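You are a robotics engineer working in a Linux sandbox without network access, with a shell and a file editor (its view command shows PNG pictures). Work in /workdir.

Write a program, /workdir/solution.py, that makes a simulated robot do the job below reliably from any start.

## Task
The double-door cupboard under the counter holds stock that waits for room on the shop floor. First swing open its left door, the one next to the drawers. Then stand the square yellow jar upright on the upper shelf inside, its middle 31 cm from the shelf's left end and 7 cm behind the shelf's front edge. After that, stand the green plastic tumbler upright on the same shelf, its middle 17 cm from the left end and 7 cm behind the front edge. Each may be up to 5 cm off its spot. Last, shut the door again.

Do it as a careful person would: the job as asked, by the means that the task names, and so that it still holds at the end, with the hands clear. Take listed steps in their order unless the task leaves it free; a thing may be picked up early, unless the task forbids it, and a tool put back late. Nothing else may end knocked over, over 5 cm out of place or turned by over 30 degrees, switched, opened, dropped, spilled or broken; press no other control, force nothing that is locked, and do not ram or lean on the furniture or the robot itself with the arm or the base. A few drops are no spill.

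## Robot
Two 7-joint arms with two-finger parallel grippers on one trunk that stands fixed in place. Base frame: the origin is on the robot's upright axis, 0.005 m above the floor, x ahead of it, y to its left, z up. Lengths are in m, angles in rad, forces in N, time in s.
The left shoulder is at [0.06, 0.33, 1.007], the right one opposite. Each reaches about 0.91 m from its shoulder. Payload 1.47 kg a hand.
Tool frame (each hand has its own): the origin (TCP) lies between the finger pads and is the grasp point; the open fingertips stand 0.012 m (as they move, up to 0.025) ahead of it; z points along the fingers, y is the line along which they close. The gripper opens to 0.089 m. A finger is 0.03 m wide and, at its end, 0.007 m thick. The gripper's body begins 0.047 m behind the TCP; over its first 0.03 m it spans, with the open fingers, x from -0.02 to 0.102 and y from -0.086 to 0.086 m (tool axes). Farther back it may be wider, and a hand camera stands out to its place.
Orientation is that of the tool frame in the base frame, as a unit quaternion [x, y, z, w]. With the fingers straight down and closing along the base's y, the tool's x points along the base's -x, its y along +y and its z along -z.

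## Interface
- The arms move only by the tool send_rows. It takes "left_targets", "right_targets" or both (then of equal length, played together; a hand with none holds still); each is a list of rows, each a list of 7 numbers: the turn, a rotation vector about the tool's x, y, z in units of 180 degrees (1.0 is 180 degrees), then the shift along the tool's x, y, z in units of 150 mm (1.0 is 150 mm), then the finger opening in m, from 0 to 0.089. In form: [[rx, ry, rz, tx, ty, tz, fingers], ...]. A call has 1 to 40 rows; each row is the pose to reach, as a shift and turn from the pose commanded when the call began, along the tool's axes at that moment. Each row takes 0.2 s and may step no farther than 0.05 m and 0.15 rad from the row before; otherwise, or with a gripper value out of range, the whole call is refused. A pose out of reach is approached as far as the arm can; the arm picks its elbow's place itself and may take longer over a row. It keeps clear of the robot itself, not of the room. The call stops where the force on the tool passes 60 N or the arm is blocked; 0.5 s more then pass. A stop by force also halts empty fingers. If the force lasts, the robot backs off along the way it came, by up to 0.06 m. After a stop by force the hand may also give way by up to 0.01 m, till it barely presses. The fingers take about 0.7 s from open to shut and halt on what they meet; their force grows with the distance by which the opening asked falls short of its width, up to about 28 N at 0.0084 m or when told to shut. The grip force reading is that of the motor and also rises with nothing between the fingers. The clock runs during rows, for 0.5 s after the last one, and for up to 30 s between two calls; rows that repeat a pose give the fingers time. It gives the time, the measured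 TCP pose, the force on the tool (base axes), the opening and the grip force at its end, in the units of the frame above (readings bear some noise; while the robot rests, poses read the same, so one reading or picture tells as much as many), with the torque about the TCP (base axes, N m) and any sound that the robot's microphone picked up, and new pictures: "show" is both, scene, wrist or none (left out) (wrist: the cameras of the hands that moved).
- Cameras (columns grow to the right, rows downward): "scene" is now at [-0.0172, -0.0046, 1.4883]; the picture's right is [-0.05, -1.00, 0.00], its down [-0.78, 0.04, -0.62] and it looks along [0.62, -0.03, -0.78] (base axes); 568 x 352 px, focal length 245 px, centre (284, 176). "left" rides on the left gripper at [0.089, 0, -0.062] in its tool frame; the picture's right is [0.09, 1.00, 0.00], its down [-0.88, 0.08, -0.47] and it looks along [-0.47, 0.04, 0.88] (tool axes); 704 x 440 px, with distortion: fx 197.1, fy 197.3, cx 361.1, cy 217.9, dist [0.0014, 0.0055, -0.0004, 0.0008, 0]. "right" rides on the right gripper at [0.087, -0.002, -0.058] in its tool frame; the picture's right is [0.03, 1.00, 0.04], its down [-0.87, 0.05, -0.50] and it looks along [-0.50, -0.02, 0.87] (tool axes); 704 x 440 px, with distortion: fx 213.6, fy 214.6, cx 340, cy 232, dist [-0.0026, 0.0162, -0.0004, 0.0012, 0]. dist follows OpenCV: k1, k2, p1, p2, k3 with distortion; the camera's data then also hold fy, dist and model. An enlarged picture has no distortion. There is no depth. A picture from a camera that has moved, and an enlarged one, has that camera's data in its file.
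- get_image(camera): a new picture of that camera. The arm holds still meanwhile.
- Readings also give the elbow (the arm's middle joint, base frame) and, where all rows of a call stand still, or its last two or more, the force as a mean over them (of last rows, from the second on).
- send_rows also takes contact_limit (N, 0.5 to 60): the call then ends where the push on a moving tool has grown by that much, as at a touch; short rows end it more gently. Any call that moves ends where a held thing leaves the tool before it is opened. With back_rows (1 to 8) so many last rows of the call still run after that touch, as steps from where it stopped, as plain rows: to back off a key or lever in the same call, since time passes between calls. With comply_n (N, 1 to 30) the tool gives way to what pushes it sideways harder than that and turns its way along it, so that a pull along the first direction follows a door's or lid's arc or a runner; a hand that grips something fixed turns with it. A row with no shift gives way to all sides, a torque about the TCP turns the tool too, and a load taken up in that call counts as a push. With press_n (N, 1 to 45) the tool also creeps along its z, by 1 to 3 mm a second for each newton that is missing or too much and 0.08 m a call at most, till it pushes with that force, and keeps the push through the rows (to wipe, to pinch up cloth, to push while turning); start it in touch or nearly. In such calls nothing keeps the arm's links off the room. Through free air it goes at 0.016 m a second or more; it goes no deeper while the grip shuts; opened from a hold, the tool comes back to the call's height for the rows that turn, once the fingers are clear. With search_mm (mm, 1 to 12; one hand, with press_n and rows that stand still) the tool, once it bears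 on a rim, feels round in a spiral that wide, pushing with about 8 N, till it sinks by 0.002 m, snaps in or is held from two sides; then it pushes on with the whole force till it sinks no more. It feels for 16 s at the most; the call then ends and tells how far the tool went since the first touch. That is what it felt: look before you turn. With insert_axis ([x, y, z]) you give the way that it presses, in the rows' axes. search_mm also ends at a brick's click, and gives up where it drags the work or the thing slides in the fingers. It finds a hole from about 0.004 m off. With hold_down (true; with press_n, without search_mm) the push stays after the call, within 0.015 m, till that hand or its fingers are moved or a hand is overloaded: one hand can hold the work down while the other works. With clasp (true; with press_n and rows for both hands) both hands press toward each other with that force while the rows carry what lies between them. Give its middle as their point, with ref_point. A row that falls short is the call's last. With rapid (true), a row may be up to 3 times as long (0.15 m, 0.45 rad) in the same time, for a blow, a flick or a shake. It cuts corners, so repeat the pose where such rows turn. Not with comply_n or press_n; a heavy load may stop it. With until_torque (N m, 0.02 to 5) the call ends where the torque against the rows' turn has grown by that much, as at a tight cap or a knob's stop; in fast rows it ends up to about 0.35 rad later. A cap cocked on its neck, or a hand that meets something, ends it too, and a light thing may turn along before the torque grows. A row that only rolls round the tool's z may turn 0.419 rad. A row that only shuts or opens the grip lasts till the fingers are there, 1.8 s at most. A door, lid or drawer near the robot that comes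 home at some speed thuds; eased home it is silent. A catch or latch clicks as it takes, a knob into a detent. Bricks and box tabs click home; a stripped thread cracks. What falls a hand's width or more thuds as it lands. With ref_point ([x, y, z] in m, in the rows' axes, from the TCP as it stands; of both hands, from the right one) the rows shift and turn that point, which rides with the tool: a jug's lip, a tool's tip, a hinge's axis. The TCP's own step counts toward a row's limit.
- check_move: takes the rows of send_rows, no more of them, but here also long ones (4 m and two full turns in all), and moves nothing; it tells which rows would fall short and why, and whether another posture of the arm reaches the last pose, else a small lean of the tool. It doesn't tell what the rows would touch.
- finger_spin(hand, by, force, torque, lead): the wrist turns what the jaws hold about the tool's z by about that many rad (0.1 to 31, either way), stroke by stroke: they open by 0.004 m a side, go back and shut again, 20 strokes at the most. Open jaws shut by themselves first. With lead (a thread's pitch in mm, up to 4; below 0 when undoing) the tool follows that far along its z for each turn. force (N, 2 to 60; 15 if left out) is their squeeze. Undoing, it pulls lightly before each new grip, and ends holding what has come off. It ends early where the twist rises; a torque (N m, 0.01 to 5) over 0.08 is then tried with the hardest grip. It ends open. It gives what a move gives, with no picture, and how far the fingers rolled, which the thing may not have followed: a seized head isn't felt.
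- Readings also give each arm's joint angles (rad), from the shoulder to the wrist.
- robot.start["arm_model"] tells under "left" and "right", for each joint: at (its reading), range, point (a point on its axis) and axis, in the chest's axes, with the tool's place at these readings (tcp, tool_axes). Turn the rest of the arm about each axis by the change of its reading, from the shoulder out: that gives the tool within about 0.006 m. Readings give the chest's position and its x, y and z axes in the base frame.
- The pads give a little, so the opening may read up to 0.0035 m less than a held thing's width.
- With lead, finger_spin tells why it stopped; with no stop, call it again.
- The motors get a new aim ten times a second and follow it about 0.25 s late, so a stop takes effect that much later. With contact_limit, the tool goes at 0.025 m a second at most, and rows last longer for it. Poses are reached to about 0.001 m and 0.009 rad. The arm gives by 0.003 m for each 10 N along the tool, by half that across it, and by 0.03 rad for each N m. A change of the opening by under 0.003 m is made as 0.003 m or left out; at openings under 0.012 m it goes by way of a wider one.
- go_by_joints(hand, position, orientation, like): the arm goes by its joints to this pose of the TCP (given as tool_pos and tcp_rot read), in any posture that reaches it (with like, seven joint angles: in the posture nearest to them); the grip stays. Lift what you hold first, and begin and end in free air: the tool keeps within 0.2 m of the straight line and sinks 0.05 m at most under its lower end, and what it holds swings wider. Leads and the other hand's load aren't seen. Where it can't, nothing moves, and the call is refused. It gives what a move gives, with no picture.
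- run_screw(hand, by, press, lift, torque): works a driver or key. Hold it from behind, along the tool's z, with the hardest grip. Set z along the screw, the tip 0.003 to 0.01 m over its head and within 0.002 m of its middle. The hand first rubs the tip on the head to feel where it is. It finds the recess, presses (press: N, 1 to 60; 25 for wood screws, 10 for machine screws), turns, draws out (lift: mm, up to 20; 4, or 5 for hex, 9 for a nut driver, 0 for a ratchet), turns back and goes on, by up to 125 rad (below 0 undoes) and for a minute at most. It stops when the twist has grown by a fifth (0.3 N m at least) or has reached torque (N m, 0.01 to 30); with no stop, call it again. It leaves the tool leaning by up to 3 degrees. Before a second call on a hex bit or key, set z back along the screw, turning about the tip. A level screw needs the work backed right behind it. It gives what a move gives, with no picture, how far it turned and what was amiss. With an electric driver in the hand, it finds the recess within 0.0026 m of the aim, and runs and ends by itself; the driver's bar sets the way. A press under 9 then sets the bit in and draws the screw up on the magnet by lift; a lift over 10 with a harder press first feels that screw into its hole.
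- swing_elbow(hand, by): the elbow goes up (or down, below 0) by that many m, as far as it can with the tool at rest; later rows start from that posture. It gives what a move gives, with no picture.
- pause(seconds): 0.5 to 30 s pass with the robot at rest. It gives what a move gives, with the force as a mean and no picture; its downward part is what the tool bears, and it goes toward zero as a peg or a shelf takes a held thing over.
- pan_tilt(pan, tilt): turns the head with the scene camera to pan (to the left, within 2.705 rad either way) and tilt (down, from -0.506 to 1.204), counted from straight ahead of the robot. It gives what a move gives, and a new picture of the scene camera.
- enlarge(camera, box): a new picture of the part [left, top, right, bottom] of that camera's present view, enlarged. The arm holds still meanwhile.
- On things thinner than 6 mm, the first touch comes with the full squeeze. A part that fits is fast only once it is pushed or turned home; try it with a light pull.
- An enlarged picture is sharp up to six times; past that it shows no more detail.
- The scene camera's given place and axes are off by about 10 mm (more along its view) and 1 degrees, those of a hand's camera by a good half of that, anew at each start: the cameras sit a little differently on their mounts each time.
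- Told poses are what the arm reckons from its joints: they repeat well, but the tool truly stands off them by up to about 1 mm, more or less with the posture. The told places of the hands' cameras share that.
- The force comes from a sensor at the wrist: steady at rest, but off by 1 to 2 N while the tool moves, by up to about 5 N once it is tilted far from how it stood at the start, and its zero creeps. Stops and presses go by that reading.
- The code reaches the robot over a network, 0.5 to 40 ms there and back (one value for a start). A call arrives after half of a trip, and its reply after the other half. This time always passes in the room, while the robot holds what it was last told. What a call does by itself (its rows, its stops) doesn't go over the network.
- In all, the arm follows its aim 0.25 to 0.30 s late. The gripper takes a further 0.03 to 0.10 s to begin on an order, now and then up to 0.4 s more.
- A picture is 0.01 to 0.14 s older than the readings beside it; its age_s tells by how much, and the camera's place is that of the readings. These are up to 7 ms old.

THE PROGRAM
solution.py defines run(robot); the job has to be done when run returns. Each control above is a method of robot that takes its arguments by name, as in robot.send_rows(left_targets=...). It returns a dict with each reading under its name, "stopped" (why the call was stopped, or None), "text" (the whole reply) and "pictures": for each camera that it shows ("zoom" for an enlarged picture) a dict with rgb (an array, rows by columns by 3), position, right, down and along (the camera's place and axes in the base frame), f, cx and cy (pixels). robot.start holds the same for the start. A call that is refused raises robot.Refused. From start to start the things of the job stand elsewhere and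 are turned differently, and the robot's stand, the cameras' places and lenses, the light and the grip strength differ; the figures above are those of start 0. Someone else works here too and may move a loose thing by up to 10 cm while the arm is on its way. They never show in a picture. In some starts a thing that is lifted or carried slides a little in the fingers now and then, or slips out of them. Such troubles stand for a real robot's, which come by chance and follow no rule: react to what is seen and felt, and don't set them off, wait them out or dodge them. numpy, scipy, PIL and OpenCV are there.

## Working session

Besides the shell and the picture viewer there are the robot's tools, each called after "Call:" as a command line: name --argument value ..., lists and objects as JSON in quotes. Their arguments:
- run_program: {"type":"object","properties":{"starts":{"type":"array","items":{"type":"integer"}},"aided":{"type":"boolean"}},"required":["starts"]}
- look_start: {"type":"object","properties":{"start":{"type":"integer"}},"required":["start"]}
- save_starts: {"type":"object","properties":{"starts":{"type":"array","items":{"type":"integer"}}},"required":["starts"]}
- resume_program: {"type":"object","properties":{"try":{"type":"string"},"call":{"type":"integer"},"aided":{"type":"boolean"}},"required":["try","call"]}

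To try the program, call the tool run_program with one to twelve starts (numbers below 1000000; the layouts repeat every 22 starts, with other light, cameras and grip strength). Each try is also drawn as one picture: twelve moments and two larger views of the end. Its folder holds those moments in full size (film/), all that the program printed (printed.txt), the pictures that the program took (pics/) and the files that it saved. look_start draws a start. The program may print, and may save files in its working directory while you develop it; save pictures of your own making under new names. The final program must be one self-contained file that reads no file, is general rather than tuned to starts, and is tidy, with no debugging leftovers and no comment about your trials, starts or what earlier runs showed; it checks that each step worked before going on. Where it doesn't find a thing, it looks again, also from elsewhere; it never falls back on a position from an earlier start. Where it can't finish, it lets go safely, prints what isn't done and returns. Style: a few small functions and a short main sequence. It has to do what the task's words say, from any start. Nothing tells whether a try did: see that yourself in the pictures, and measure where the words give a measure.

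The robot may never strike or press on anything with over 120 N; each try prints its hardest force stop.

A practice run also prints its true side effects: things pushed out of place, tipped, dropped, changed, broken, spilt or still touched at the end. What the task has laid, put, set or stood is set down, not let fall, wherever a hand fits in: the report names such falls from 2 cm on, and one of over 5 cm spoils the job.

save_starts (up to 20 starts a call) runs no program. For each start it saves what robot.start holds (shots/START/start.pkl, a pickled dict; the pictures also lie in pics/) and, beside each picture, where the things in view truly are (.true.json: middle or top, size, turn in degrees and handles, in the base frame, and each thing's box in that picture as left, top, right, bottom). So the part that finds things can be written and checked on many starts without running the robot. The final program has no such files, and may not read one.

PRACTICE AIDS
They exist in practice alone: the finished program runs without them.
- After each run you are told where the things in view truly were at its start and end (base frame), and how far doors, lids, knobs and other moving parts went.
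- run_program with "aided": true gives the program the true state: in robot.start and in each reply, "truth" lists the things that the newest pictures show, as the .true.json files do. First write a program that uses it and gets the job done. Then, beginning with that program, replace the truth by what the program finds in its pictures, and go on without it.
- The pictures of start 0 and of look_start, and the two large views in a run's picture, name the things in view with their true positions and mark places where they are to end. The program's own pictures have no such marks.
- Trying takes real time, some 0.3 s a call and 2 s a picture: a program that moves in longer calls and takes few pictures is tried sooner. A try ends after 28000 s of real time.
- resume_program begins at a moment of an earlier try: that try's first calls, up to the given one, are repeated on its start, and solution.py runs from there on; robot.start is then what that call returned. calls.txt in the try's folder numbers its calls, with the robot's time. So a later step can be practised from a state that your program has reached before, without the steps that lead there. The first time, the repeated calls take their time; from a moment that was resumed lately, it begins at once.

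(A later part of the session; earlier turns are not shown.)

```bash
cd /workdir/dev && wc -l p*.py && cat build.sh && cat p5_job.py
```

```text
   89 p1_arm.py
  262 p2_plan.py
  142 p3_body.py
  415 p4_eyes.py
   23 p4_truth.py
  392 p5_job.py
   13 p8_grips.py
    7 p8_lift.py
   11 p8_slide.py
   17 p8_tip.py
   58 p9_log.py
 1429 total
cd /workdir/dev; cat p1_arm.py p2_plan.py p3_body.py p4_eyes.py p5_job.py $1 > ../solution.py; python3 -m py_compile ../solution.py; wc -l ../solution.py


# ---------------------------------------------------------------- the door

def facing(room):
    return room.cupboard.turn + np.pi / 2


def widest_door(room):
    """A right angle, or as far as the door goes before it would meet the robot's plate."""
    angles = np.radians(np.arange(0, 90.1, .5))
    gaps = box_gap(room.cupboard.to_base([DOOR_WIDTH, 0, -.18], angles), *TRUNK["plate"])
    return angles[np.minimum.accumulate(gaps) > .007].max(initial=0)


def pull_goal(room, end):
    """Before the handle, along its arc, and back from it."""
    angles = np.r_[room.door, np.linspace(room.door, end, 2 + int((end - room.door) / .14)), end]
    back = np.r_[.08, np.full(len(angles) - 2, .004), .06]
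    return Goal(room.cupboard.to_base(HANDLE, angles), facing(room) - angles, .5, back, firm=(1, 10, .7),
                steady=2, opening=.045, door=angles, touch=("handle",))


def push_goal(room, end):
    """The shut fingertips off the door's inner or outer face, along its arc, and off it again."""
    angles = np.r_[room.door, np.linspace(room.door, end, 2 + int(abs(end - room.door) / .2)), end]
    point, side = ([.39, DOOR_THICKNESS, -.09], 1) if end > room.door else ([.31, 0, -.11], -1)
    away = np.outer(np.r_[.05, np.full(len(angles) - 2, .015), .05], [0, side, 0])
    heading = facing(room) - angles + (1.9 if end > room.door else 0)
    return Goal(room.cupboard.to_base(point + away, angles), heading, .7, [.012], firm=(.4, .4, .3),
                steady=1, opening=0.0, door=angles, touch=("door", "handle"))


def plan_swing(body, make_goal, end):
    """Plan to swing the door to an angle, or as much of the way as one hand does with ease."""
    plans = []
    for share in (1, .8, .6, .45, .3):
        goal = make_goal(body.room, body.room.door + share * (end - body.room.door))
        plans += filter(None, (body.planner(hand).follow(goal) for hand in HANDS))
        if plans and cheapest(plans).cost < 1:
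            break
    if not plans:
        raise Trouble("neither hand reaches the door")
    return cheapest(plans)


def pull_door(body, eyes, end):
    room, plan = body.room, plan_swing(body, pull_goal, end)
    hand = plan.hand
    body.set_fingers(hand, plan.goal.opening)
    body.travel(hand, plan.path[0])
    if room.door == 0:
        eyes.refine_cupboard(eyes.look(hand), room.cupboard)
    angles = np.minimum(plan.goal.door, widest_door(room))
    goal = replace(plan.goal, points=room.cupboard.to_base(HANDLE, angles), door=angles)
    plan = body.planner(hand).follow(goal, plan.path)
    if not plan:
        raise Trouble("the handle is not where it seemed to be")
    body.trace(hand, plan.path[:2], step=.01, contact_limit=10)
    body.set_fingers(hand, 0.0)
    for q, angle in zip(plan.path[2:-1], angles[2:]):
        if not .006 < body.opening(hand) < .02:
            raise Trouble("the handle is not between the fingers")
        body.trace(hand, [q], step=.012)
        room.door = angle
    body.set_fingers(hand, goal.opening)
    body.trace(hand, plan.path[-1:])
    body.travel(hand, REST)


def push_door(body, end):
    room, plan = body.room, plan_swing(body, push_goal, end)
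    hand = plan.hand
    body.set_fingers(hand, 0.0)
    body.travel(hand, plan.path[0])
    for q, angle in zip(plan.path[1:-1], plan.goal.door[1:]):
        body.trace(hand, [q], step=.005, contact_limit=20)
        room.door = angle
    if room.door < .1:
        body.shift(hand, turn_z(facing(room)) @ [.04, 0, 0], step=.002, contact_limit=10)
        room.door = 0.0
    body.trace(hand, plan.path[-1:])
    body.travel(hand, REST)


def open_door(body, eyes):
    for _ in range(5):
        angle, widest = eyes.find_door(), widest_door(body.room)
        if angle > widest - .1:
            return
        if angle < .35:
            pull_door(body, eyes, widest)
        else:
            push_door(body, widest)
    raise Trouble("the door does not stay open")


def shut_door(body, eyes):
    for _ in range(5):
        if eyes.find_door() == 0:
            return
        push_door(body, .05)
    raise Trouble("the door does not stay shut")


# ---------------------------------------------------------------- the jar and the tumbler

GRIP_DEPTH = {"jar": .04, "tumbler": .032}
PITCHES = (.45, .62, .3, .1, .85, -.15, -.4)
COUNTER_PLACES = [(x, y, 0) for x in (.3, .15, .45, 0) for y in (.12, .07)]


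def place_under(room, point):
    """The place under a point, level with the counter top or the shelf."""
    x, y, z = room.cupboard.from_base(point)
    return np.array([x, y, 0 if z > 0 else SHELF_CORNER[2]])


def free_places(room, name, places=COUNTER_PLACES):
    """Those of the places that are clear of the other things."""
    others = [room.cupboard.from_base(thing.foot) for other, thing in room.things.items() if other != name]
    return [place for place in places if all(np.linalg.norm(place - foot) > .16 for foot in others)]


def grip_goal(name, thing, heading, grip, offsets):
    """A way through points that lie by (back, up) off the place where the thing is held, all in its own axes."""
    back, up = np.add(offsets, (grip.back, thing.height - grip.depth)).T
    return Goal(thing.on_axis(up - back * np.tan(grip.pitch)), heading, grip.pitch, back / np.cos(grip.pitch),
                touch=(name,), frame=thing.axes)


def pick_goal(room, name, heading, grip):
    """Before the thing, over it, down round it in two moves, and up; if it lies at an edge, also away from that."""
    thing, over = room.things[name], max(grip.depth + .03, .045)
    heading -= thing.turn
    if thing.tilt:
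        heading, offsets = 0, [(.13, .01), (.07, .01), (.035, 0), (0, 0), (.07, 0)]
    elif grip.square:
        heading = np.round(heading / (np.pi / 2)) * np.pi / 2
        offsets = [(.11, over + .02), (.015, over), (0, over - .02), (0, 0), (0, over)]
    else:
        offsets = [(.11, over + .02), (.025, over), (.025, 0), (0, 0), (0, over)]
    goal = grip_goal(name, thing, heading, grip, offsets)
    x, y, z = place_under(room, thing.on_axis(thing.height / 2))
    if thing.tilt and y < .1 and free_places(room, name, [(x, .1, z)]):
        goal.points[-1] += turn_z(facing(room)) @ [.1 - y, 0, 0]
    return replace(goal, firm=(30, 60, 60)) if grip.square else goal


def put_goal(room, name, thing, place, grip):
    """Before the place, over it, down on it, and back from it."""
    standing = Thing(room.cupboard.to_base(place), thing.width, thing.height, facing(room))
    over = .045 if place[2] < 0 else .08
    return grip_goal(name, standing, 0, grip, [(.1, over + .035), (0, over), (0, 0), (.08, .04)])


def plan_pick(body, hand, name, grip):
    thing = body.room.things[name]
    sides = np.array([-1, 1] if grip.square and not thing.tilt else [0]) * np.pi / 4
    return cheapest(body.planner(hand).follow(pick_goal(body.room, name, heading, grip))
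                    for heading in bearing(thing.foot - body.arms[hand].points[0]) + sides)


def plan_put(body, hand, name, thing, places, grip):
    """A plan for the first of the places that the hand reaches; the later ones count as worse."""
    for rank, place in enumerate(places):
        plan = body.planner(hand, laden=False).follow(put_goal(body.room, name, thing, place, grip))
        if plan:
            return replace(plan, cost=plan.cost + rank)
    return None


def ways_to_stow(room, name):
    """Grips and places to put the thing, best first; if it lies or stands badly, it first goes on the counter."""
    thing = room.things[name]
    shelf, counter = SPOTS[name] + [[0, 0, 0], [0, -.012, 0], [.015, -.02, 0]], free_places(room, name)
    usual = Grip(thing.width, GRIP_DEPTH[name], back=thing.width / 2 - .03, square=name == "jar")
    ways = [(usual, shelf), (usual, counter)]
    if thing.tilt:
        return ways[::-1]
    if name == "jar":
        by_fingertips = replace(usual, back=thing.width / 2 - .008)
        by_neck = Grip(NECK * thing.width, -.005, back=.006, square=False)
        ways += [(by_fingertips, counter), (by_neck, counter)]
    return ways


def plan_transfer(body, name):
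    """A grip, and plans to pick the thing up and to put it down."""
    for way, places in ways_to_stow(body.room, name):
        options = []
        for rank, pitch in enumerate(PITCHES):
            grip = replace(way, pitch=pitch)
            for hand in HANDS:
                pick = plan_pick(body, hand, name, grip)
                put = pick and plan_put(body, hand, name, body.room.things[name], places, grip)
                if put:
                    options.append((pick.cost + put.cost, grip, pick, put))
            if any(cost < 1.5 or rank > 1 for cost, *_ in options):
                break
        if options:
            return min(options, key=lambda option: option[0])[1:]
    raise Trouble(f"neither hand reaches the {name}")


def aim_again(body, eyes, name, grip, plan, tolerance):
    """Look at the things from where the hand is now, and fit the plan to what that shows."""
    room, views = body.room, eyes.look(plan.hand)
    before = room.things[name]
    seen = {other: eyes.locate(views, other) for other in SPOTS if other == name or not on_spot(room, other)}
    if not seen[name] or np.linalg.norm(seen[name].foot - before.foot) > tolerance:
        raise Trouble(f"the {name} is no longer where it was")
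    plan = body.planner(plan.hand).follow(pick_goal(room, name, before.turn + plan.goal.heading, grip), plan.path)
    if not plan:
        raise Trouble(f"the way to the {name} is not clear")
    return plan


def grasp(body, eyes, name, grip, hand):
    """Shut the fingers on the thing, unless a last look shows that it has been moved."""
    thing = body.room.things[name]
    seen = eyes.locate(eyes.look(hand), name)
    if seen and np.linalg.norm(seen.foot - thing.foot) > .015:
        raise Trouble(f"the {name} is no longer where it was")
    body.set_fingers(hand, 0.0)
    if not -.016 < body.opening(hand) - grip.width < .012:
        raise Trouble(f"the fingers did not close on the {name}")
    tcp, axes = body.pose(hand)
    balls = [(*((thing.on_axis(height) - tcp) @ axes), .055) for height in (.03, thing.height - .04)]
    body.loads[hand] = Load(name, thing, grip, body.opening(hand), balls, far_rim(name, thing, tcp, axes))
    del body.room.things[name]


def pick_up(body, eyes, name, grip, plan):
    hand = plan.hand
    body.set_fingers(hand, OPEN)
    body.travel(hand, plan.path[0])
    safe_height = body.height(hand)
    try:
        plan = aim_again(body, eyes, name, grip, plan, tolerance=.045)
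        body.trace(hand, plan.path[1:2])
        plan = aim_again(body, eyes, name, grip, plan, tolerance=.02)
        body.trace(hand, plan.path[2:4], step=.004, slack=1, contact_limit=5)
        grasp(body, eyes, name, grip, hand)
    except Trouble:
        body.set_fingers(hand, OPEN)
        body.shift(hand, (safe_height - body.height(hand)) * UP, step=.004, contact_limit=5)
        raise
    body.trace(hand, plan.path[4:], step=.01)


def carry(body, eyes, plan):
    """Bring the load over its place, feeling and looking whether it still sits in the fingers as it did."""
    def watch():
        if (abs(body.opening(hand) - load.opening) > .007
                or bare_share(eyes.look(hand)[0], load.name, load.rim) > load.bare + .4):
            raise Trouble(f"the {load.name} has slipped")

    hand, load = plan.hand, body.loads[plan.hand]
    watch()
    body.travel(hand, plan.path[0], watch)
    body.trace(hand, plan.path[1:2], step=.005, contact_limit=8)
    watch()


def set_down(body, hand):
    """Lower the load until it meets something twice at the same height, and let go."""
    lowest = body.room.cupboard.to_base(place_under(body.room, body.pose(hand)[0]))[2] + .025
    for _ in range(8):
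        height = body.height(hand)
        touched = body.shift(hand, max(lowest - height, -.07) * UP, step=.002, contact_limit=3)
        if not body.holds(hand):
            raise Trouble(f"the {body.loads[hand].name} has left the fingers")
        if touched and height - body.height(hand) < .003:
            body.set_fingers(hand, OPEN)
            del body.loads[hand]
            return
    raise Trouble("nothing takes the weight")


def on_spot(room, name):
    return name in room.things and np.linalg.norm(room.cupboard.from_base(room.things[name].foot) - SPOTS[name]) < .038


def inspect(body, eyes, name, plan):
    """Look at the thing just put down, if need be from farther back, and at what is already on the shelf."""
    views = eyes.look(plan.hand)
    for other in SPOTS:
        if on_spot(body.room, other):
            eyes.locate(views, other)
    if eyes.locate(views, name):
        return True
    body.trace(plan.hand, plan.path[:1])
    return bool(eyes.locate(eyes.look(plan.hand), name))


def stow(body, eyes, name):
    """Stand the thing on its spot; one that has fallen there is taken up again and set down."""
    seen = on_spot(body.room, name)
    for _ in range(4):
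        if not seen:
            eyes.find_things([other for other in SPOTS if not on_spot(body.room, other)])
        if on_spot(body.room, name) and name not in body.fallen:
            return
        body.fallen.discard(name)
        grip, pick, put = plan_transfer(body, name)
        pick_up(body, eyes, name, grip, pick)
        carry(body, eyes, put)
        set_down(body, put.hand)
        body.trace(put.hand, put.path[3:], step=.008)
        seen = inspect(body, eyes, name, put)
        body.travel(put.hand, REST)
    raise Trouble(f"the {name} does not stand on its spot")


# ---------------------------------------------------------------- the job

def over_free_place(body, hand):
    """Whether the load hangs upright over a free part of the counter or the shelf."""
    (tcp, axes), room = body.pose(hand), body.room
    lower, upper = tcp + np.array(body.loads[hand].balls)[:2, :3] @ axes.T
    x, y, z = place_under(room, lower)
    free = min(room.gaps(room.cupboard.to_base([x, y, z + .06]), room.door).values()) > .05
    return free and x < .86 and y > .045 + (SHELF_CORNER[1] if z else COUNTER_EDGE) and unit(upper - lower)[2] > .99


def unload(body, eyes, hand):
    """Stand the hand's load down, minding that it may hang lower by now; or see where it has fallen."""
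    load = body.loads[hand]
    if body.holds(hand):
        if not over_free_place(body, hand):
            lower, upper = np.array(load.balls[:2])
            load.balls = [lower, upper, 2 * lower - upper]
            load.opening, load.bare = body.opening(hand), bare_share(eyes.look(hand)[0], load.name, load.rim)
            plan = plan_put(body, hand, load.name, load.thing, free_places(body.room, load.name), load.grip)
            if not plan:
                raise Trouble(f"there is no place to put the {load.name} down")
            carry(body, eyes, plan)
        set_down(body, hand)
        body.shift(hand, turn_z(bearing(body.pose(hand)[1][:, 2])) @ [-.08, 0, .04], step=.005, contact_limit=8)
    else:
        body.fallen.add(body.loads.pop(hand).name)
        body.set_fingers(hand, OPEN)
    eyes.locate(eyes.look(hand), load.name)


def clear_hands(body, eyes):
    """Let go of everything, back off and bring both arms to rest."""
    for hand in HANDS:
        if hand in body.loads:
            unload(body, eyes, hand)
        if body.planner(hand).survey(body.joints(hand), body.opening(hand))[2].min() < .01:
            if .004 < body.opening(hand) < OPEN - .003:
                body.set_fingers(hand, min(body.opening(hand) + .035, OPEN))
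            body.shift(hand, -.08 * body.pose(hand)[1][:, 2], step=.005, contact_limit=10)
        body.travel(hand, REST)
        if body.grip[hand] != OPEN:
            body.set_fingers(hand, OPEN)


def survey(eyes):
    if eyes.room.cupboard is None:
        eyes.find_cupboard()
    eyes.find_things(SPOTS)


def attempt(body, eyes, step, tries):
    """Try a step, from clear hands, until it works."""
    for _ in range(tries):
        try:
            clear_hands(body, eyes)
            step()
            return True
        except Trouble as trouble:
            print("Trouble:", trouble)
    return False


def run(robot):
    body = Body(robot, Room())
    eyes = Eyes(body)
    steps = [("find the cupboard, the jar and the tumbler", lambda: survey(eyes)),
             ("open the left door", lambda: open_door(body, eyes)),
             ("stand the jar on the shelf", lambda: stow(body, eyes, "jar")),
             ("stand the tumbler on the shelf", lambda: stow(body, eyes, "tumbler")),
             ("make sure that the jar is still on its spot", lambda: stow(body, eyes, "jar")),
             ("shut the door", lambda: shut_door(body, eyes))]
    while steps and attempt(body, eyes, steps[0][1], tries=10):
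        del steps[0]
    if steps:
        attempt(body, eyes, lambda: None, tries=2)
        print("Not done:", "; ".join(title for title, _ in steps))
```

```bash
cd /workdir/dev && cat p2_plan.py
```

```text
# ---------------------------------------------------------------- the room

DOOR_WIDTH, DOOR_THICKNESS = .447, .018
HANDLE = np.array([.402, -.040, -.153])
SHELF_CORNER = np.array([.021, .034, -.380])
SPOTS = {"jar": SHELF_CORNER + [.31, .07, 0], "tumbler": SHELF_CORNER + [.17, .07, 0]}

# Boxes (low corner, high corner) in the base frame, the cupboard frame and the door's frame.
TRUNK = {"plate": ((-.25, -.48, .68), (.18, .48, .74)), "mast": ((-.16, -.07, 0), (-.02, .07, 1.6)),
         "head": ((-.16, -.1, 1.4), (.04, .1, 1.6)), "pedestal": ((-.1, -.1, 0), (.1, .1, .7))}
FURNITURE = {
    "counter": ((-2, -.025, -.055), (.92, .7, 0)),
    "drawers": ((-2, 0, -1), (.021, .7, 0)),
    "drawer pulls": ((-.38, -.035, -.6), (-.24, 0, 0)),
    "right door": ((.449, 0, -1), (.9, .7, 0)),
    "right handle": ((.485, -.047, -.23), (.505, 0, -.075)),
    "shelf": ((0, .018, -1), (.9, .7, -.38)),
    "back": ((0, .4, -1), (.9, .7, 0)),
    "wall": ((1.12, -3, -1), (2, 1, 2)),
    "scale": ((.578, .31, 0), (1.2, .7, .125)),
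    "scale front": ((.578, .245, 0), (1.2, .7, .05)),
    "plates": ((-.45, .23, 0), (.1, .7, .04)),
    "jug": ((.07, .29, 0), (.26, .7, .2)),
    "basket": ((-2, .25, 0), (-.33, .7, .35)),
    "back row": ((-2, .47, 0), (2, .8, 2)),
}
DOOR = {"door": ((0, 0, -.76), (DOOR_WIDTH, DOOR_THICKNESS, -.03)),
        "handle": ((.393, -.047, -.23), (.411, 0, -.075))}


@dataclass
class Frame:
    origin: np.ndarray
    turn: float

    def to_base(self, point, door=0.0):
        """A point of the cupboard, or of its door when that is open by the given angle."""
        return self.origin + (turn_z(self.turn - door) @ np.asarray(point)[..., None])[..., 0]

    def from_base(self, points, door=0.0):
        return (points - self.origin) @ turn_z(self.turn - door)


@dataclass
class Thing:
    """The jar or the tumbler; if it has a tilt, it lies with its top toward its turn."""
    foot: np.ndarray
    width: float
    height: float
    turn: float = 0.0
    tilt: float = 0.0

    @property
    def axes(self):
        return Rotation.from_euler("yz", [self.tilt, self.turn]).as_matrix()

    def on_axis(self, height):
        return self.foot + np.multiply.outer(height, self.axes[:, 2])


def box_gap(points, low, high):
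    x, y, z = (np.maximum(a - points[..., k], points[..., k] - b) for k, (a, b) in enumerate(zip(low, high)))
    outside = np.sqrt(np.maximum(x, 0) ** 2 + np.maximum(y, 0) ** 2 + np.maximum(z, 0) ** 2)
    return outside + np.minimum(np.maximum(np.maximum(x, y), z), 0)


def ball_gaps(a, a_radii, b, b_radii):
    """The gap from each ball of a to the nearest ball of b."""
    squares = (a * a).sum(-1)[..., None] + (b * b).sum(-1)[..., None, :] - 2 * a @ np.swapaxes(b, -1, -2)
    return (np.sqrt(np.maximum(squares, 0)) - b_radii).min(-1) - a_radii


class Room:
    """What is known of the surroundings."""

    def __init__(self):
        self.cupboard, self.door, self.things = None, 0.0, {}

    def gaps(self, points, door):
        """The distance from the points to each obstacle, by its name."""
        groups = [(points, TRUNK)]
        if self.cupboard is None:
            groups.append((points, {"unknown": ((.25, -2, 0), (2, 2, 1.03))}))
        else:
            groups += [(self.cupboard.from_base(points), FURNITURE), (self.cupboard.from_base(points, door), DOOR)]
        for name, thing in self.things.items():
            half = thing.width / 2
            groups.append(((points - thing.foot) @ thing.axes, {name: ((-half, -half, 0), (half, half, thing.height))}))
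        return {name: box_gap(local, *box) for local, boxes in groups for name, box in boxes.items()}

    def hides(self, eye, point):
        gaps = self.gaps(np.linspace(eye, point, 100), self.door)
        return any(gaps[name].min() < 0 for name in ("counter", "drawers", "right door", "door"))


# ---------------------------------------------------------------- planning

def tool_axes(heading, pitch):
    """Level jaws, the camera on top, the fingers pitched down from the heading."""
    c, s = np.cos(pitch), np.sin(pitch)
    return turn_z(heading) @ np.array([[s, 0, c], [0, -1, 0], [c, 0, -s]])


@dataclass
class Goal:
    """Points for the tool to pass, and how it should be turned on the way."""
    points: np.ndarray
    heading: float
    pitch: float
    back: tuple = (0.0,)           # how far the TCP stays behind each point, along the fingers
    firm: tuple = (30, 30, .5)     # how much the pitch, level jaws and the heading matter
    steady: float = 20.0           # how much it matters that the tool doesn't turn
    opening: float = OPEN
    door: np.ndarray = None        # the door's angle at each point, if it moves
    touch: tuple = ()              # the obstacles that the fingers may touch
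    frame: np.ndarray = None       # the axes in which heading and pitch count, if not the base's

    def misses(self, tcp, axes):
        return tcp + np.reshape(self.back, (-1, 1)) * axes[..., 2] - self.points

    def errors(self, tcp, axes):
        off = (axes if self.frame is None else self.frame.T @ axes) - tool_axes(self.heading, self.pitch)
        pitch, level, heading = self.firm
        return np.concatenate([300 * self.misses(tcp, axes), off[..., 2, :] * [pitch, level, pitch],
                               off[..., :2, 1] * heading], -1)


@dataclass
class Plan:
    hand: str
    goal: Goal
    path: np.ndarray
    cost: float


def optimise(paths, terms, low, high, pinned=()):
    """Gauss-Newton on several joint paths at once; returns them with their costs.

    terms(q) gives the errors of each posture, and features that should change little along a path.
    """
    count, steps, _ = paths.shape
    change = np.diff(np.eye(steps), axis=0)
    couplings = np.eye(steps), change.T @ change
    inertia = np.diag(np.repeat([1e12 if k in pinned else 1 for k in range(steps)], 7))
    nudges = 1e-5 * np.eye(8, 7, -1)[:, None, None]
    for damping in np.r_[np.ones(15), np.geomspace(1, 300, 25)]:
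        hessian, slope = damping * inertia, 0
        for values, coupling in zip(terms(paths + nudges), couplings):
            jacobian = np.moveaxis(values[1:] - values[0], 0, 2) / 1e-5
            flat = jacobian.reshape(count, 7 * steps, -1)
            hessian = hessian + flat @ flat.transpose(0, 2, 1) * np.kron(coupling, np.ones((7, 7)))
            slope = slope + jacobian @ (coupling @ values[0])[..., None]
        step = np.linalg.solve(hessian, -slope.reshape(count, -1, 1)).reshape(paths.shape)
        longest = np.abs(step).max((1, 2), keepdims=True)
        paths = np.clip(paths + step * .5 / np.maximum(longest, .5), low, high)
    errors, features = terms(paths)
    return paths, (errors ** 2).sum(2).mean(1) + (np.diff(features, axis=1) ** 2).sum((1, 2)) / steps


class Planner:
    """Finds joint paths for one arm that keep clear of the room, of itself and of the other arm."""

    random = np.random.default_rng(0)

    def __init__(self, hand, arm, room, other, load):
        self.hand, self.arm, self.room, self.other, self.load = hand, arm, room, other, load
        self.low, self.high = arm.low + .06, arm.high - .06
        self.low[3], self.high[5] = .55, 2.2

    def survey(self, q, opening, door=None, touch=()):
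        """The tool's pose in each posture, and the free space round each ball of the arm."""
        tcp, axes, links = (a.reshape(q.shape[:-1] + a.shape[1:]) for a in self.arm.forward(q.reshape(-1, 7)))
        hand = np.array(self.load + PALM + finger_balls(opening))
        centres = np.concatenate([links, tcp[..., None, :] + hand[:, :3] @ np.swapaxes(axes, -1, -2)], -2)
        radii = np.r_[self.arm.radii + .01, hand[:, 3]]
        fixed, upper, lower = np.searchsorted(self.arm.link, [2, 4, 5])
        gaps = ball_gaps(centres[..., fixed:, :], radii[fixed:] + .02, *self.other)
        own = ball_gaps(centres[..., lower:, :], radii[lower:], centres[..., :upper, :], radii[:upper])
        gaps[..., lower - fixed:] = np.minimum(gaps[..., lower - fixed:], own)
        for name, gap in self.room.gaps(centres[..., fixed:, :], self.room.door if door is None else door).items():
            if name in touch:
                gap[..., -(4 if name in DOOR else len(hand)):] = 1.0
            gaps = np.minimum(gaps, gap - radii[fixed:])
        return tcp, axes, gaps

    def discomfort(self, q, gaps):
        near_end = np.maximum(.25 - np.minimum(q - self.low, self.high - q), 0)
        return np.concatenate([20 * np.maximum(.03 - gaps, 0), 100 * np.maximum(.01 - gaps, 0),
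                               3 * near_end, .2 * q[..., 2::2]], -1)

    def seeds(self, point, count):
        q = self.random.uniform([-.6, -.3, -.8, 1.2, -1.2, -1.2, -.8], [.6, 1.2, .8, 2.7, 1.2, .8, .8], (count, 7))
        q[:, 0] += bearing(point - self.arm.points[0])
        return q * self.arm.signs

    def follow(self, goal, like=None):
        """The best path through the goal's points, in postures like the given ones or in any; else None."""
        def terms(q):
            tcp, axes, gaps = self.survey(q, goal.opening, goal.door, goal.touch)
            return (np.concatenate([goal.errors(tcp, axes), self.discomfort(q, gaps)], -1),
                    np.concatenate([1.5 * q, goal.steady * axes.reshape(q.shape[:-1] + (9,))], -1))

        if (np.linalg.norm(goal.points - self.arm.points[0], axis=1) - goal.back).max() > .91:
            return None
        seeds = self.seeds(goal.points.mean(0), 8)[:, None] if like is None else like
        paths, costs = optimise(seeds + np.zeros((1, len(goal.points), 7)), terms, self.low, self.high)
        tcp, axes, gaps = self.survey(paths, goal.opening, goal.door, goal.touch)
        good = gaps.min((1, 2)) > (.005 if like is None else .001)
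        good &= np.abs(goal.misses(tcp, axes)).max((1, 2)) < (.002 if like is None else .003)
        good &= np.abs(np.diff(paths, axis=1)).max((1, 2), initial=0) < .7
        best = np.argmin(np.where(good, costs, np.inf))
        return Plan(self.hand, goal, paths[best], costs[best]) if good[best] else None

    def route(self, start, end, opening, choosy=True):
        """Postures that lead from start to end by straight joint moves, if possible without sagging or tilting."""
        places, ends, gaps = self.survey(np.array([start, end]), opening)
        least, lowest = np.minimum(gaps.min(0) - .003, .01 if choosy else .004), choosy * places[:, 2].min()
        upright = bool(self.load) and np.abs(ends[0, 2] - ends[1, 2]).max() < .06

        def terms(q):
            tcp, axes, gaps = self.survey(q, opening)
            tilt, sag = upright * (axes[..., 2, :] - ends[1, 2]), np.maximum(lowest - tcp[..., 2:], 0)
            return (np.concatenate([(15 if choosy else 3) * tilt, 50 * sag, self.discomfort(q, gaps - .015)], -1),
                    np.concatenate([10 * q, 40 * tcp], -1))

        def straight(a, b, margin):
            tcp, axes, gaps = self.survey(np.linspace(a, b, 3 + int(np.abs(a - b).max() / .02)), opening)
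            bulge = np.abs(tcp - np.linspace(tcp[0], tcp[-1], len(tcp))).max()
            tilt = choosy * upright * np.abs(axes[:, 2] - ends[1, 2]).max()
            needed = np.maximum(np.minimum(gaps[[0, -1]].min(0) - .004, margin), least)
            return (gaps > needed).all() and bulge < .04 and tilt < .08 and tcp[:, 2].min() > lowest - .012

        def corners(path):
            for k in range(len(path) - 1, 0, -1):
                if straight(path[0], path[k], .015 if k > 1 else 0):
                    rest = corners(path[k:]) if k < len(path) - 1 else []
                    return None if rest is None else [path[k]] + rest
            return None

        if straight(start, end, .015):
            return [end]
        for via in self.detours(start, end):
            path = np.vstack([np.linspace(start, via, 20, endpoint=False), np.linspace(via, end, 21)])
            found = corners(optimise(path[None], terms, self.low, self.high, pinned=(0, 40))[0][0])
            if found:
                return found
        return self.route(start, end, opening, False) if choosy else None

    def detours(self, start, end):
        """Postures to try half way: the middle, then ones with the hand raised over the furniture."""
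        middle = (start + end) / 2
        yield middle
        tcp, axes, _ = self.arm.forward(np.array([start, end]))
        for _ in range(9):
            offset = tcp[0] + self.random.uniform(0, 1) * (tcp[1] - tcp[0]) - self.arm.points[0]
            heading = bearing(offset) + self.random.uniform(-.3, .3)
            point = self.arm.points[0] + turn_z(heading) @ self.random.uniform([.35, 0, -.05], [.55, 0, .2])
            plan = self.follow(Goal(point[None], heading, -np.arcsin(axes[1, 2, 2])), middle)
            if plan:
                yield plan.path[0]
```

```bash
cd /workdir/dev && cat p1_arm.py p3_body.py
```

```text
"""Open the cupboard's left door, stand the jar and the tumbler on the upper shelf, shut the door.

Cupboard frame: the origin is on the left door's hinge, level with the counter top;
x runs to the right along the front, y into the cupboard, z up.
"""
from dataclasses import dataclass, replace

import cv2
import numpy as np
from scipy.interpolate import interp1d
from scipy.ndimage import gaussian_filter, map_coordinates, maximum_filter, maximum_filter1d, median_filter
from scipy.optimize import least_squares
from scipy.spatial.transform import Rotation

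HANDS = ("right", "left")
UP = np.array([0.0, 0.0, 1.0])
OPEN = 0.089

# The arm's links as capsules: (joints that move it, one end, other end, radius),
# measured from the shoulder with the arm folded as in FOLDED.
FOLDED = np.array([0, 0, 0, np.pi, 0, 0, 0])
LINKS = [
    (0, (0, 0, -.24), (0, 0, -.13), .060),
    (1, (0, 0, -.06), (0, -.01, -.005), .055),
    (2, (0, .075, 0), (0, .075, .11), .050),
    (2, (0, 0, .115), (0, 0, .17), .048),
    (3, (0, 0, .235), (.052, .005, .293), .046),
    (4, (.052, -.07, .293), (.13, -.065, .235), .043),
    (4, (.13, 0, .23), (.13, 0, .115), .043),
    (5, (.13, -.02, .065), (.13, -.055, .025), .036),
    (5, (.13, -.06, -.015), (.13, -.06, -.05), .042),
    (6, (.13, 0, -.05), (.17, 0, -.05), .045),
    (6, (.206, 0, -.04), (.206, 0, -.12), .043),
]
# The gripper's body and camera as balls in the tool frame: (x, y, z, radius).
PALM = [(0, 0, -.135, .044), (0, .02, -.10, .038), (0, -.02, -.10, .038), (0, .022, -.068, .025),
        (0, -.022, -.068, .025), (.055, 0, -.105, .016), (.089, 0, -.068, .024)]


def turn_z(angle):
    return Rotation.from_rotvec(np.multiply.outer(angle, UP)).as_matrix()


def unit(v):
    return v / np.linalg.norm(v, axis=-1, keepdims=True)


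def bearing(offset):
    return np.arctan2(offset[1], offset[0])


def finger_balls(opening):
    """Both fingers as balls in the tool frame, the two tips last."""
    half, ahead = opening / 2, .013 * (1 - (opening / OPEN) ** 2)
    finger = [(half + .024, ahead - .06, .02), (half + .006, ahead - .028, .017),
              (half + .002, ahead - .001, .015)]
    return [(0, side * y, z, r) for y, z, r in finger for side in (1, -1)]


class Arm:
    """Kinematics and shape of one arm, for many postures at once."""

    def __init__(self, start, hand):
        model, chest = start["arm_model"][hand], np.array(start["chest position"])
        self.low, self.high = np.array(model["range"]).T
        self.zero, self.axes = np.array(model["at"]), unit(np.array(model["axis"]))
        self.points = model["point"] + chest
        self.tcp, self.tool = model["tcp"] + chest, np.array(model["tool_axes"]).T
        self.signs = np.array([-1, 1, -1, 1, -1, 1, -1]) if hand == "left" else np.ones(7)
        mirror = [1, self.signs[0], 1]
        rot, shift = (a[0] for a in self.frames(FOLDED[None]))
        balls = [(k, rot[k].T @ (self.points[0] + p * mirror - shift[k]), r) for k, a, b, r in LINKS
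                 for p in np.linspace(a, b, 2 + int(np.linalg.norm(np.subtract(a, b)) / .06))]
        self.link, self.centres, self.radii = (np.array(column) for column in zip(*balls))

    def frames(self, q):
        turns = Rotation.from_rotvec(((q - self.zero)[..., None] * self.axes).reshape(-1, 3))
        turns = turns.as_matrix().reshape(-1, 7, 3, 3)
        rot, shift = [np.tile(np.eye(3), (len(q), 1, 1))], [np.zeros((len(q), 3))]
        for k, point in enumerate(self.points):
            rot.append(rot[k] @ turns[:, k])
            shift.append(shift[k] + (rot[k] - rot[k + 1]) @ point)
        return np.stack(rot, 1), np.stack(shift, 1)

    def forward(self, q):
        """The tool's position and axes, and the centres of the links' balls."""
        rot, shift = self.frames(np.atleast_2d(q))
        centres = np.einsum("nbij,bj->nbi", rot[:, self.link], self.centres) + shift[:, self.link]
        return rot[:, 7] @ self.tcp + shift[:, 7], rot[:, 7] @ self.tool, centres


# ---------------------------------------------------------------- moving

REST = np.array([0, -1.1, 0, 2.75, 0, .4, 0])
GIVE = .00025  # m that the arm yields for each newton


class Trouble(Exception):
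    """A step did not work."""


@dataclass
class Grip:
    """A way to hold a thing."""
    width: float         # of the thing between the fingers
    depth: float         # of the TCP under its top
    back: float          # how far the TCP stays short of its axis
    square: bool         # whether the jaws have to lie along two of its faces
    pitch: float = 0.0


@dataclass
class Load:
    """A thing in a hand."""
    name: str
    thing: Thing
    grip: Grip
    opening: float
    balls: list          # its shape, in the tool frame
    rim: np.ndarray      # points along its rim, in the tool frame
    bare: float = 0.0    # the share of those points where the hand's camera doesn't see it


class Body:
    """The robot: its latest readings, what its hands hold, and its moves."""

    def __init__(self, robot, room):
        self.robot, self.room, self.reading = robot, room, dict(robot.start)
        self.arms = {hand: Arm(robot.start, hand) for hand in HANDS}
        self.grip, self.loads, self.fallen = dict.fromkeys(HANDS, OPEN), {}, set()

    def call(self, control, **arguments):
        try:
            reply = getattr(self.robot, control)(**arguments)
        except self.robot.Refused as refusal:
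            raise Trouble(f"{control} was refused: {refusal}") from refusal
        self.reading.update(reply)
        return reply

    def pose(self, hand):
        axes = Rotation.from_quat(self.reading[hand + "_tcp_rot"]).as_matrix()
        return np.array(self.reading[hand + "_tool_pos"]), axes

    def height(self, hand):
        return self.reading[hand + "_tool_pos"][2]

    def joints(self, hand):
        return np.array(self.reading[hand + "_joint angles"])

    def opening(self, hand):
        return self.reading[hand + "_opening"]

    def strays(self, hand, q):
        return np.abs(self.joints(hand) - q).max()

    def holds(self, hand):
        return hand in self.loads and self.grip[hand] == 0 and self.opening(hand) > .6 * self.loads[hand].opening

    def balls(self, hand):
        tcp, axes, links = (a[0] for a in self.arms[hand].forward(self.joints(hand)))
        gripper = np.array(PALM + finger_balls(self.opening(hand)))
        return np.vstack([links, tcp + gripper[:, :3] @ axes.T]), np.r_[self.arms[hand].radii, gripper[:, 3]]

    def planner(self, hand, laden=True):
        load = self.loads[hand].balls if laden and self.holds(hand) else []
        return Planner(hand, self.arms[hand], self.room, self.balls(HANDS[1 - HANDS.index(hand)]), load)

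    def go(self, hand, q):
        tcp, axes, _ = self.arms[hand].forward(q)
        stopped = self.call("go_by_joints", hand=hand, position=tcp[0].tolist(), like=q.tolist(),
                            orientation=Rotation.from_matrix(axes[0]).as_quat().tolist())["stopped"]
        if stopped:
            raise Trouble(stopped)

    def travel(self, hand, q, watch=None, replans=2):
        """Go through free air to a posture; a load is carried in short, slow moves, with a call of watch after each."""
        if self.strays(hand, q) < .03:
            return
        route = self.planner(hand).route(self.joints(hand), q, self.opening(hand))
        if route is None:
            raise Trouble(f"there is no clear way for the {hand} arm")
        for corner in route:
            if watch:
                for posture in np.linspace(self.joints(hand), corner, 2 + int(self.strays(hand, corner) / .25))[1:]:
                    self.trace(hand, [posture])
                    watch()
            else:
                self.go(hand, corner)
            if replans and self.strays(hand, corner) > .3 and corner is not route[-1]:
                return self.travel(hand, q, watch, replans - 1)

    def turn_aside(self, swing, pan, tilt):
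        """Swing the resting arms to the left as far as there is room, and turn the head."""
        for hand in HANDS:
            sweep = np.linspace(self.joints(hand), REST + swing * self.arms[hand].signs * np.eye(7)[0], 12)
            clear = np.minimum.accumulate(self.planner(hand).survey(sweep, OPEN)[2].min(1)) > .01
            if clear.any():
                self.travel(hand, sweep[clear][-1])
        self.call("pan_tilt", pan=pan, tilt=min(tilt, 1.2))

    def glide(self, hand, position, axes, step=.02, **options):
        """Move in a straight line to a pose; returns why it stopped early, or None."""
        (tcp, tool), force = self.pose(hand), np.array(self.reading[hand + "_contact_force"])
        if np.linalg.norm(force[:2]) > 6:
            tcp = tcp - GIVE * force
        turn, shift = Rotation.from_matrix(tool.T @ axes).as_rotvec(), (position - tcp) @ tool
        count = min(1 + int(max(np.linalg.norm(shift) / step, np.linalg.norm(turn) / .1)), 40)
        rows = [np.r_[share * turn / np.pi, share * shift / .15, self.grip[hand]].tolist()
                for share in np.arange(1, count + 1) / count]
        return self.call("send_rows", **{hand + "_targets": rows}, **options)["stopped"]

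    def shift(self, hand, offset, step=.02, **options):
        tcp, axes = self.pose(hand)
        return self.glide(hand, tcp + offset, axes, step, **options)

    def trace(self, hand, path, step=.02, slack=.15, **options):
        """Glide along planned postures, and bring the elbow back to the plan where it strays."""
        for q, tcp, axes in zip(path, *self.arms[hand].forward(path)[:2]):
            stopped = self.glide(hand, tcp, axes, step, **options)
            if stopped:
                raise Trouble(stopped)
            if self.strays(hand, q) > slack:
                self.go(hand, q)

    def set_fingers(self, hand, opening):
        self.grip[hand] = opening
        self.call("send_rows", **{hand + "_targets": [[0, 0, 0, 0, 0, 0, opening]] * 2})


def cheapest(plans):
    return min(filter(None, plans), key=lambda plan: plan.cost, default=None)
```

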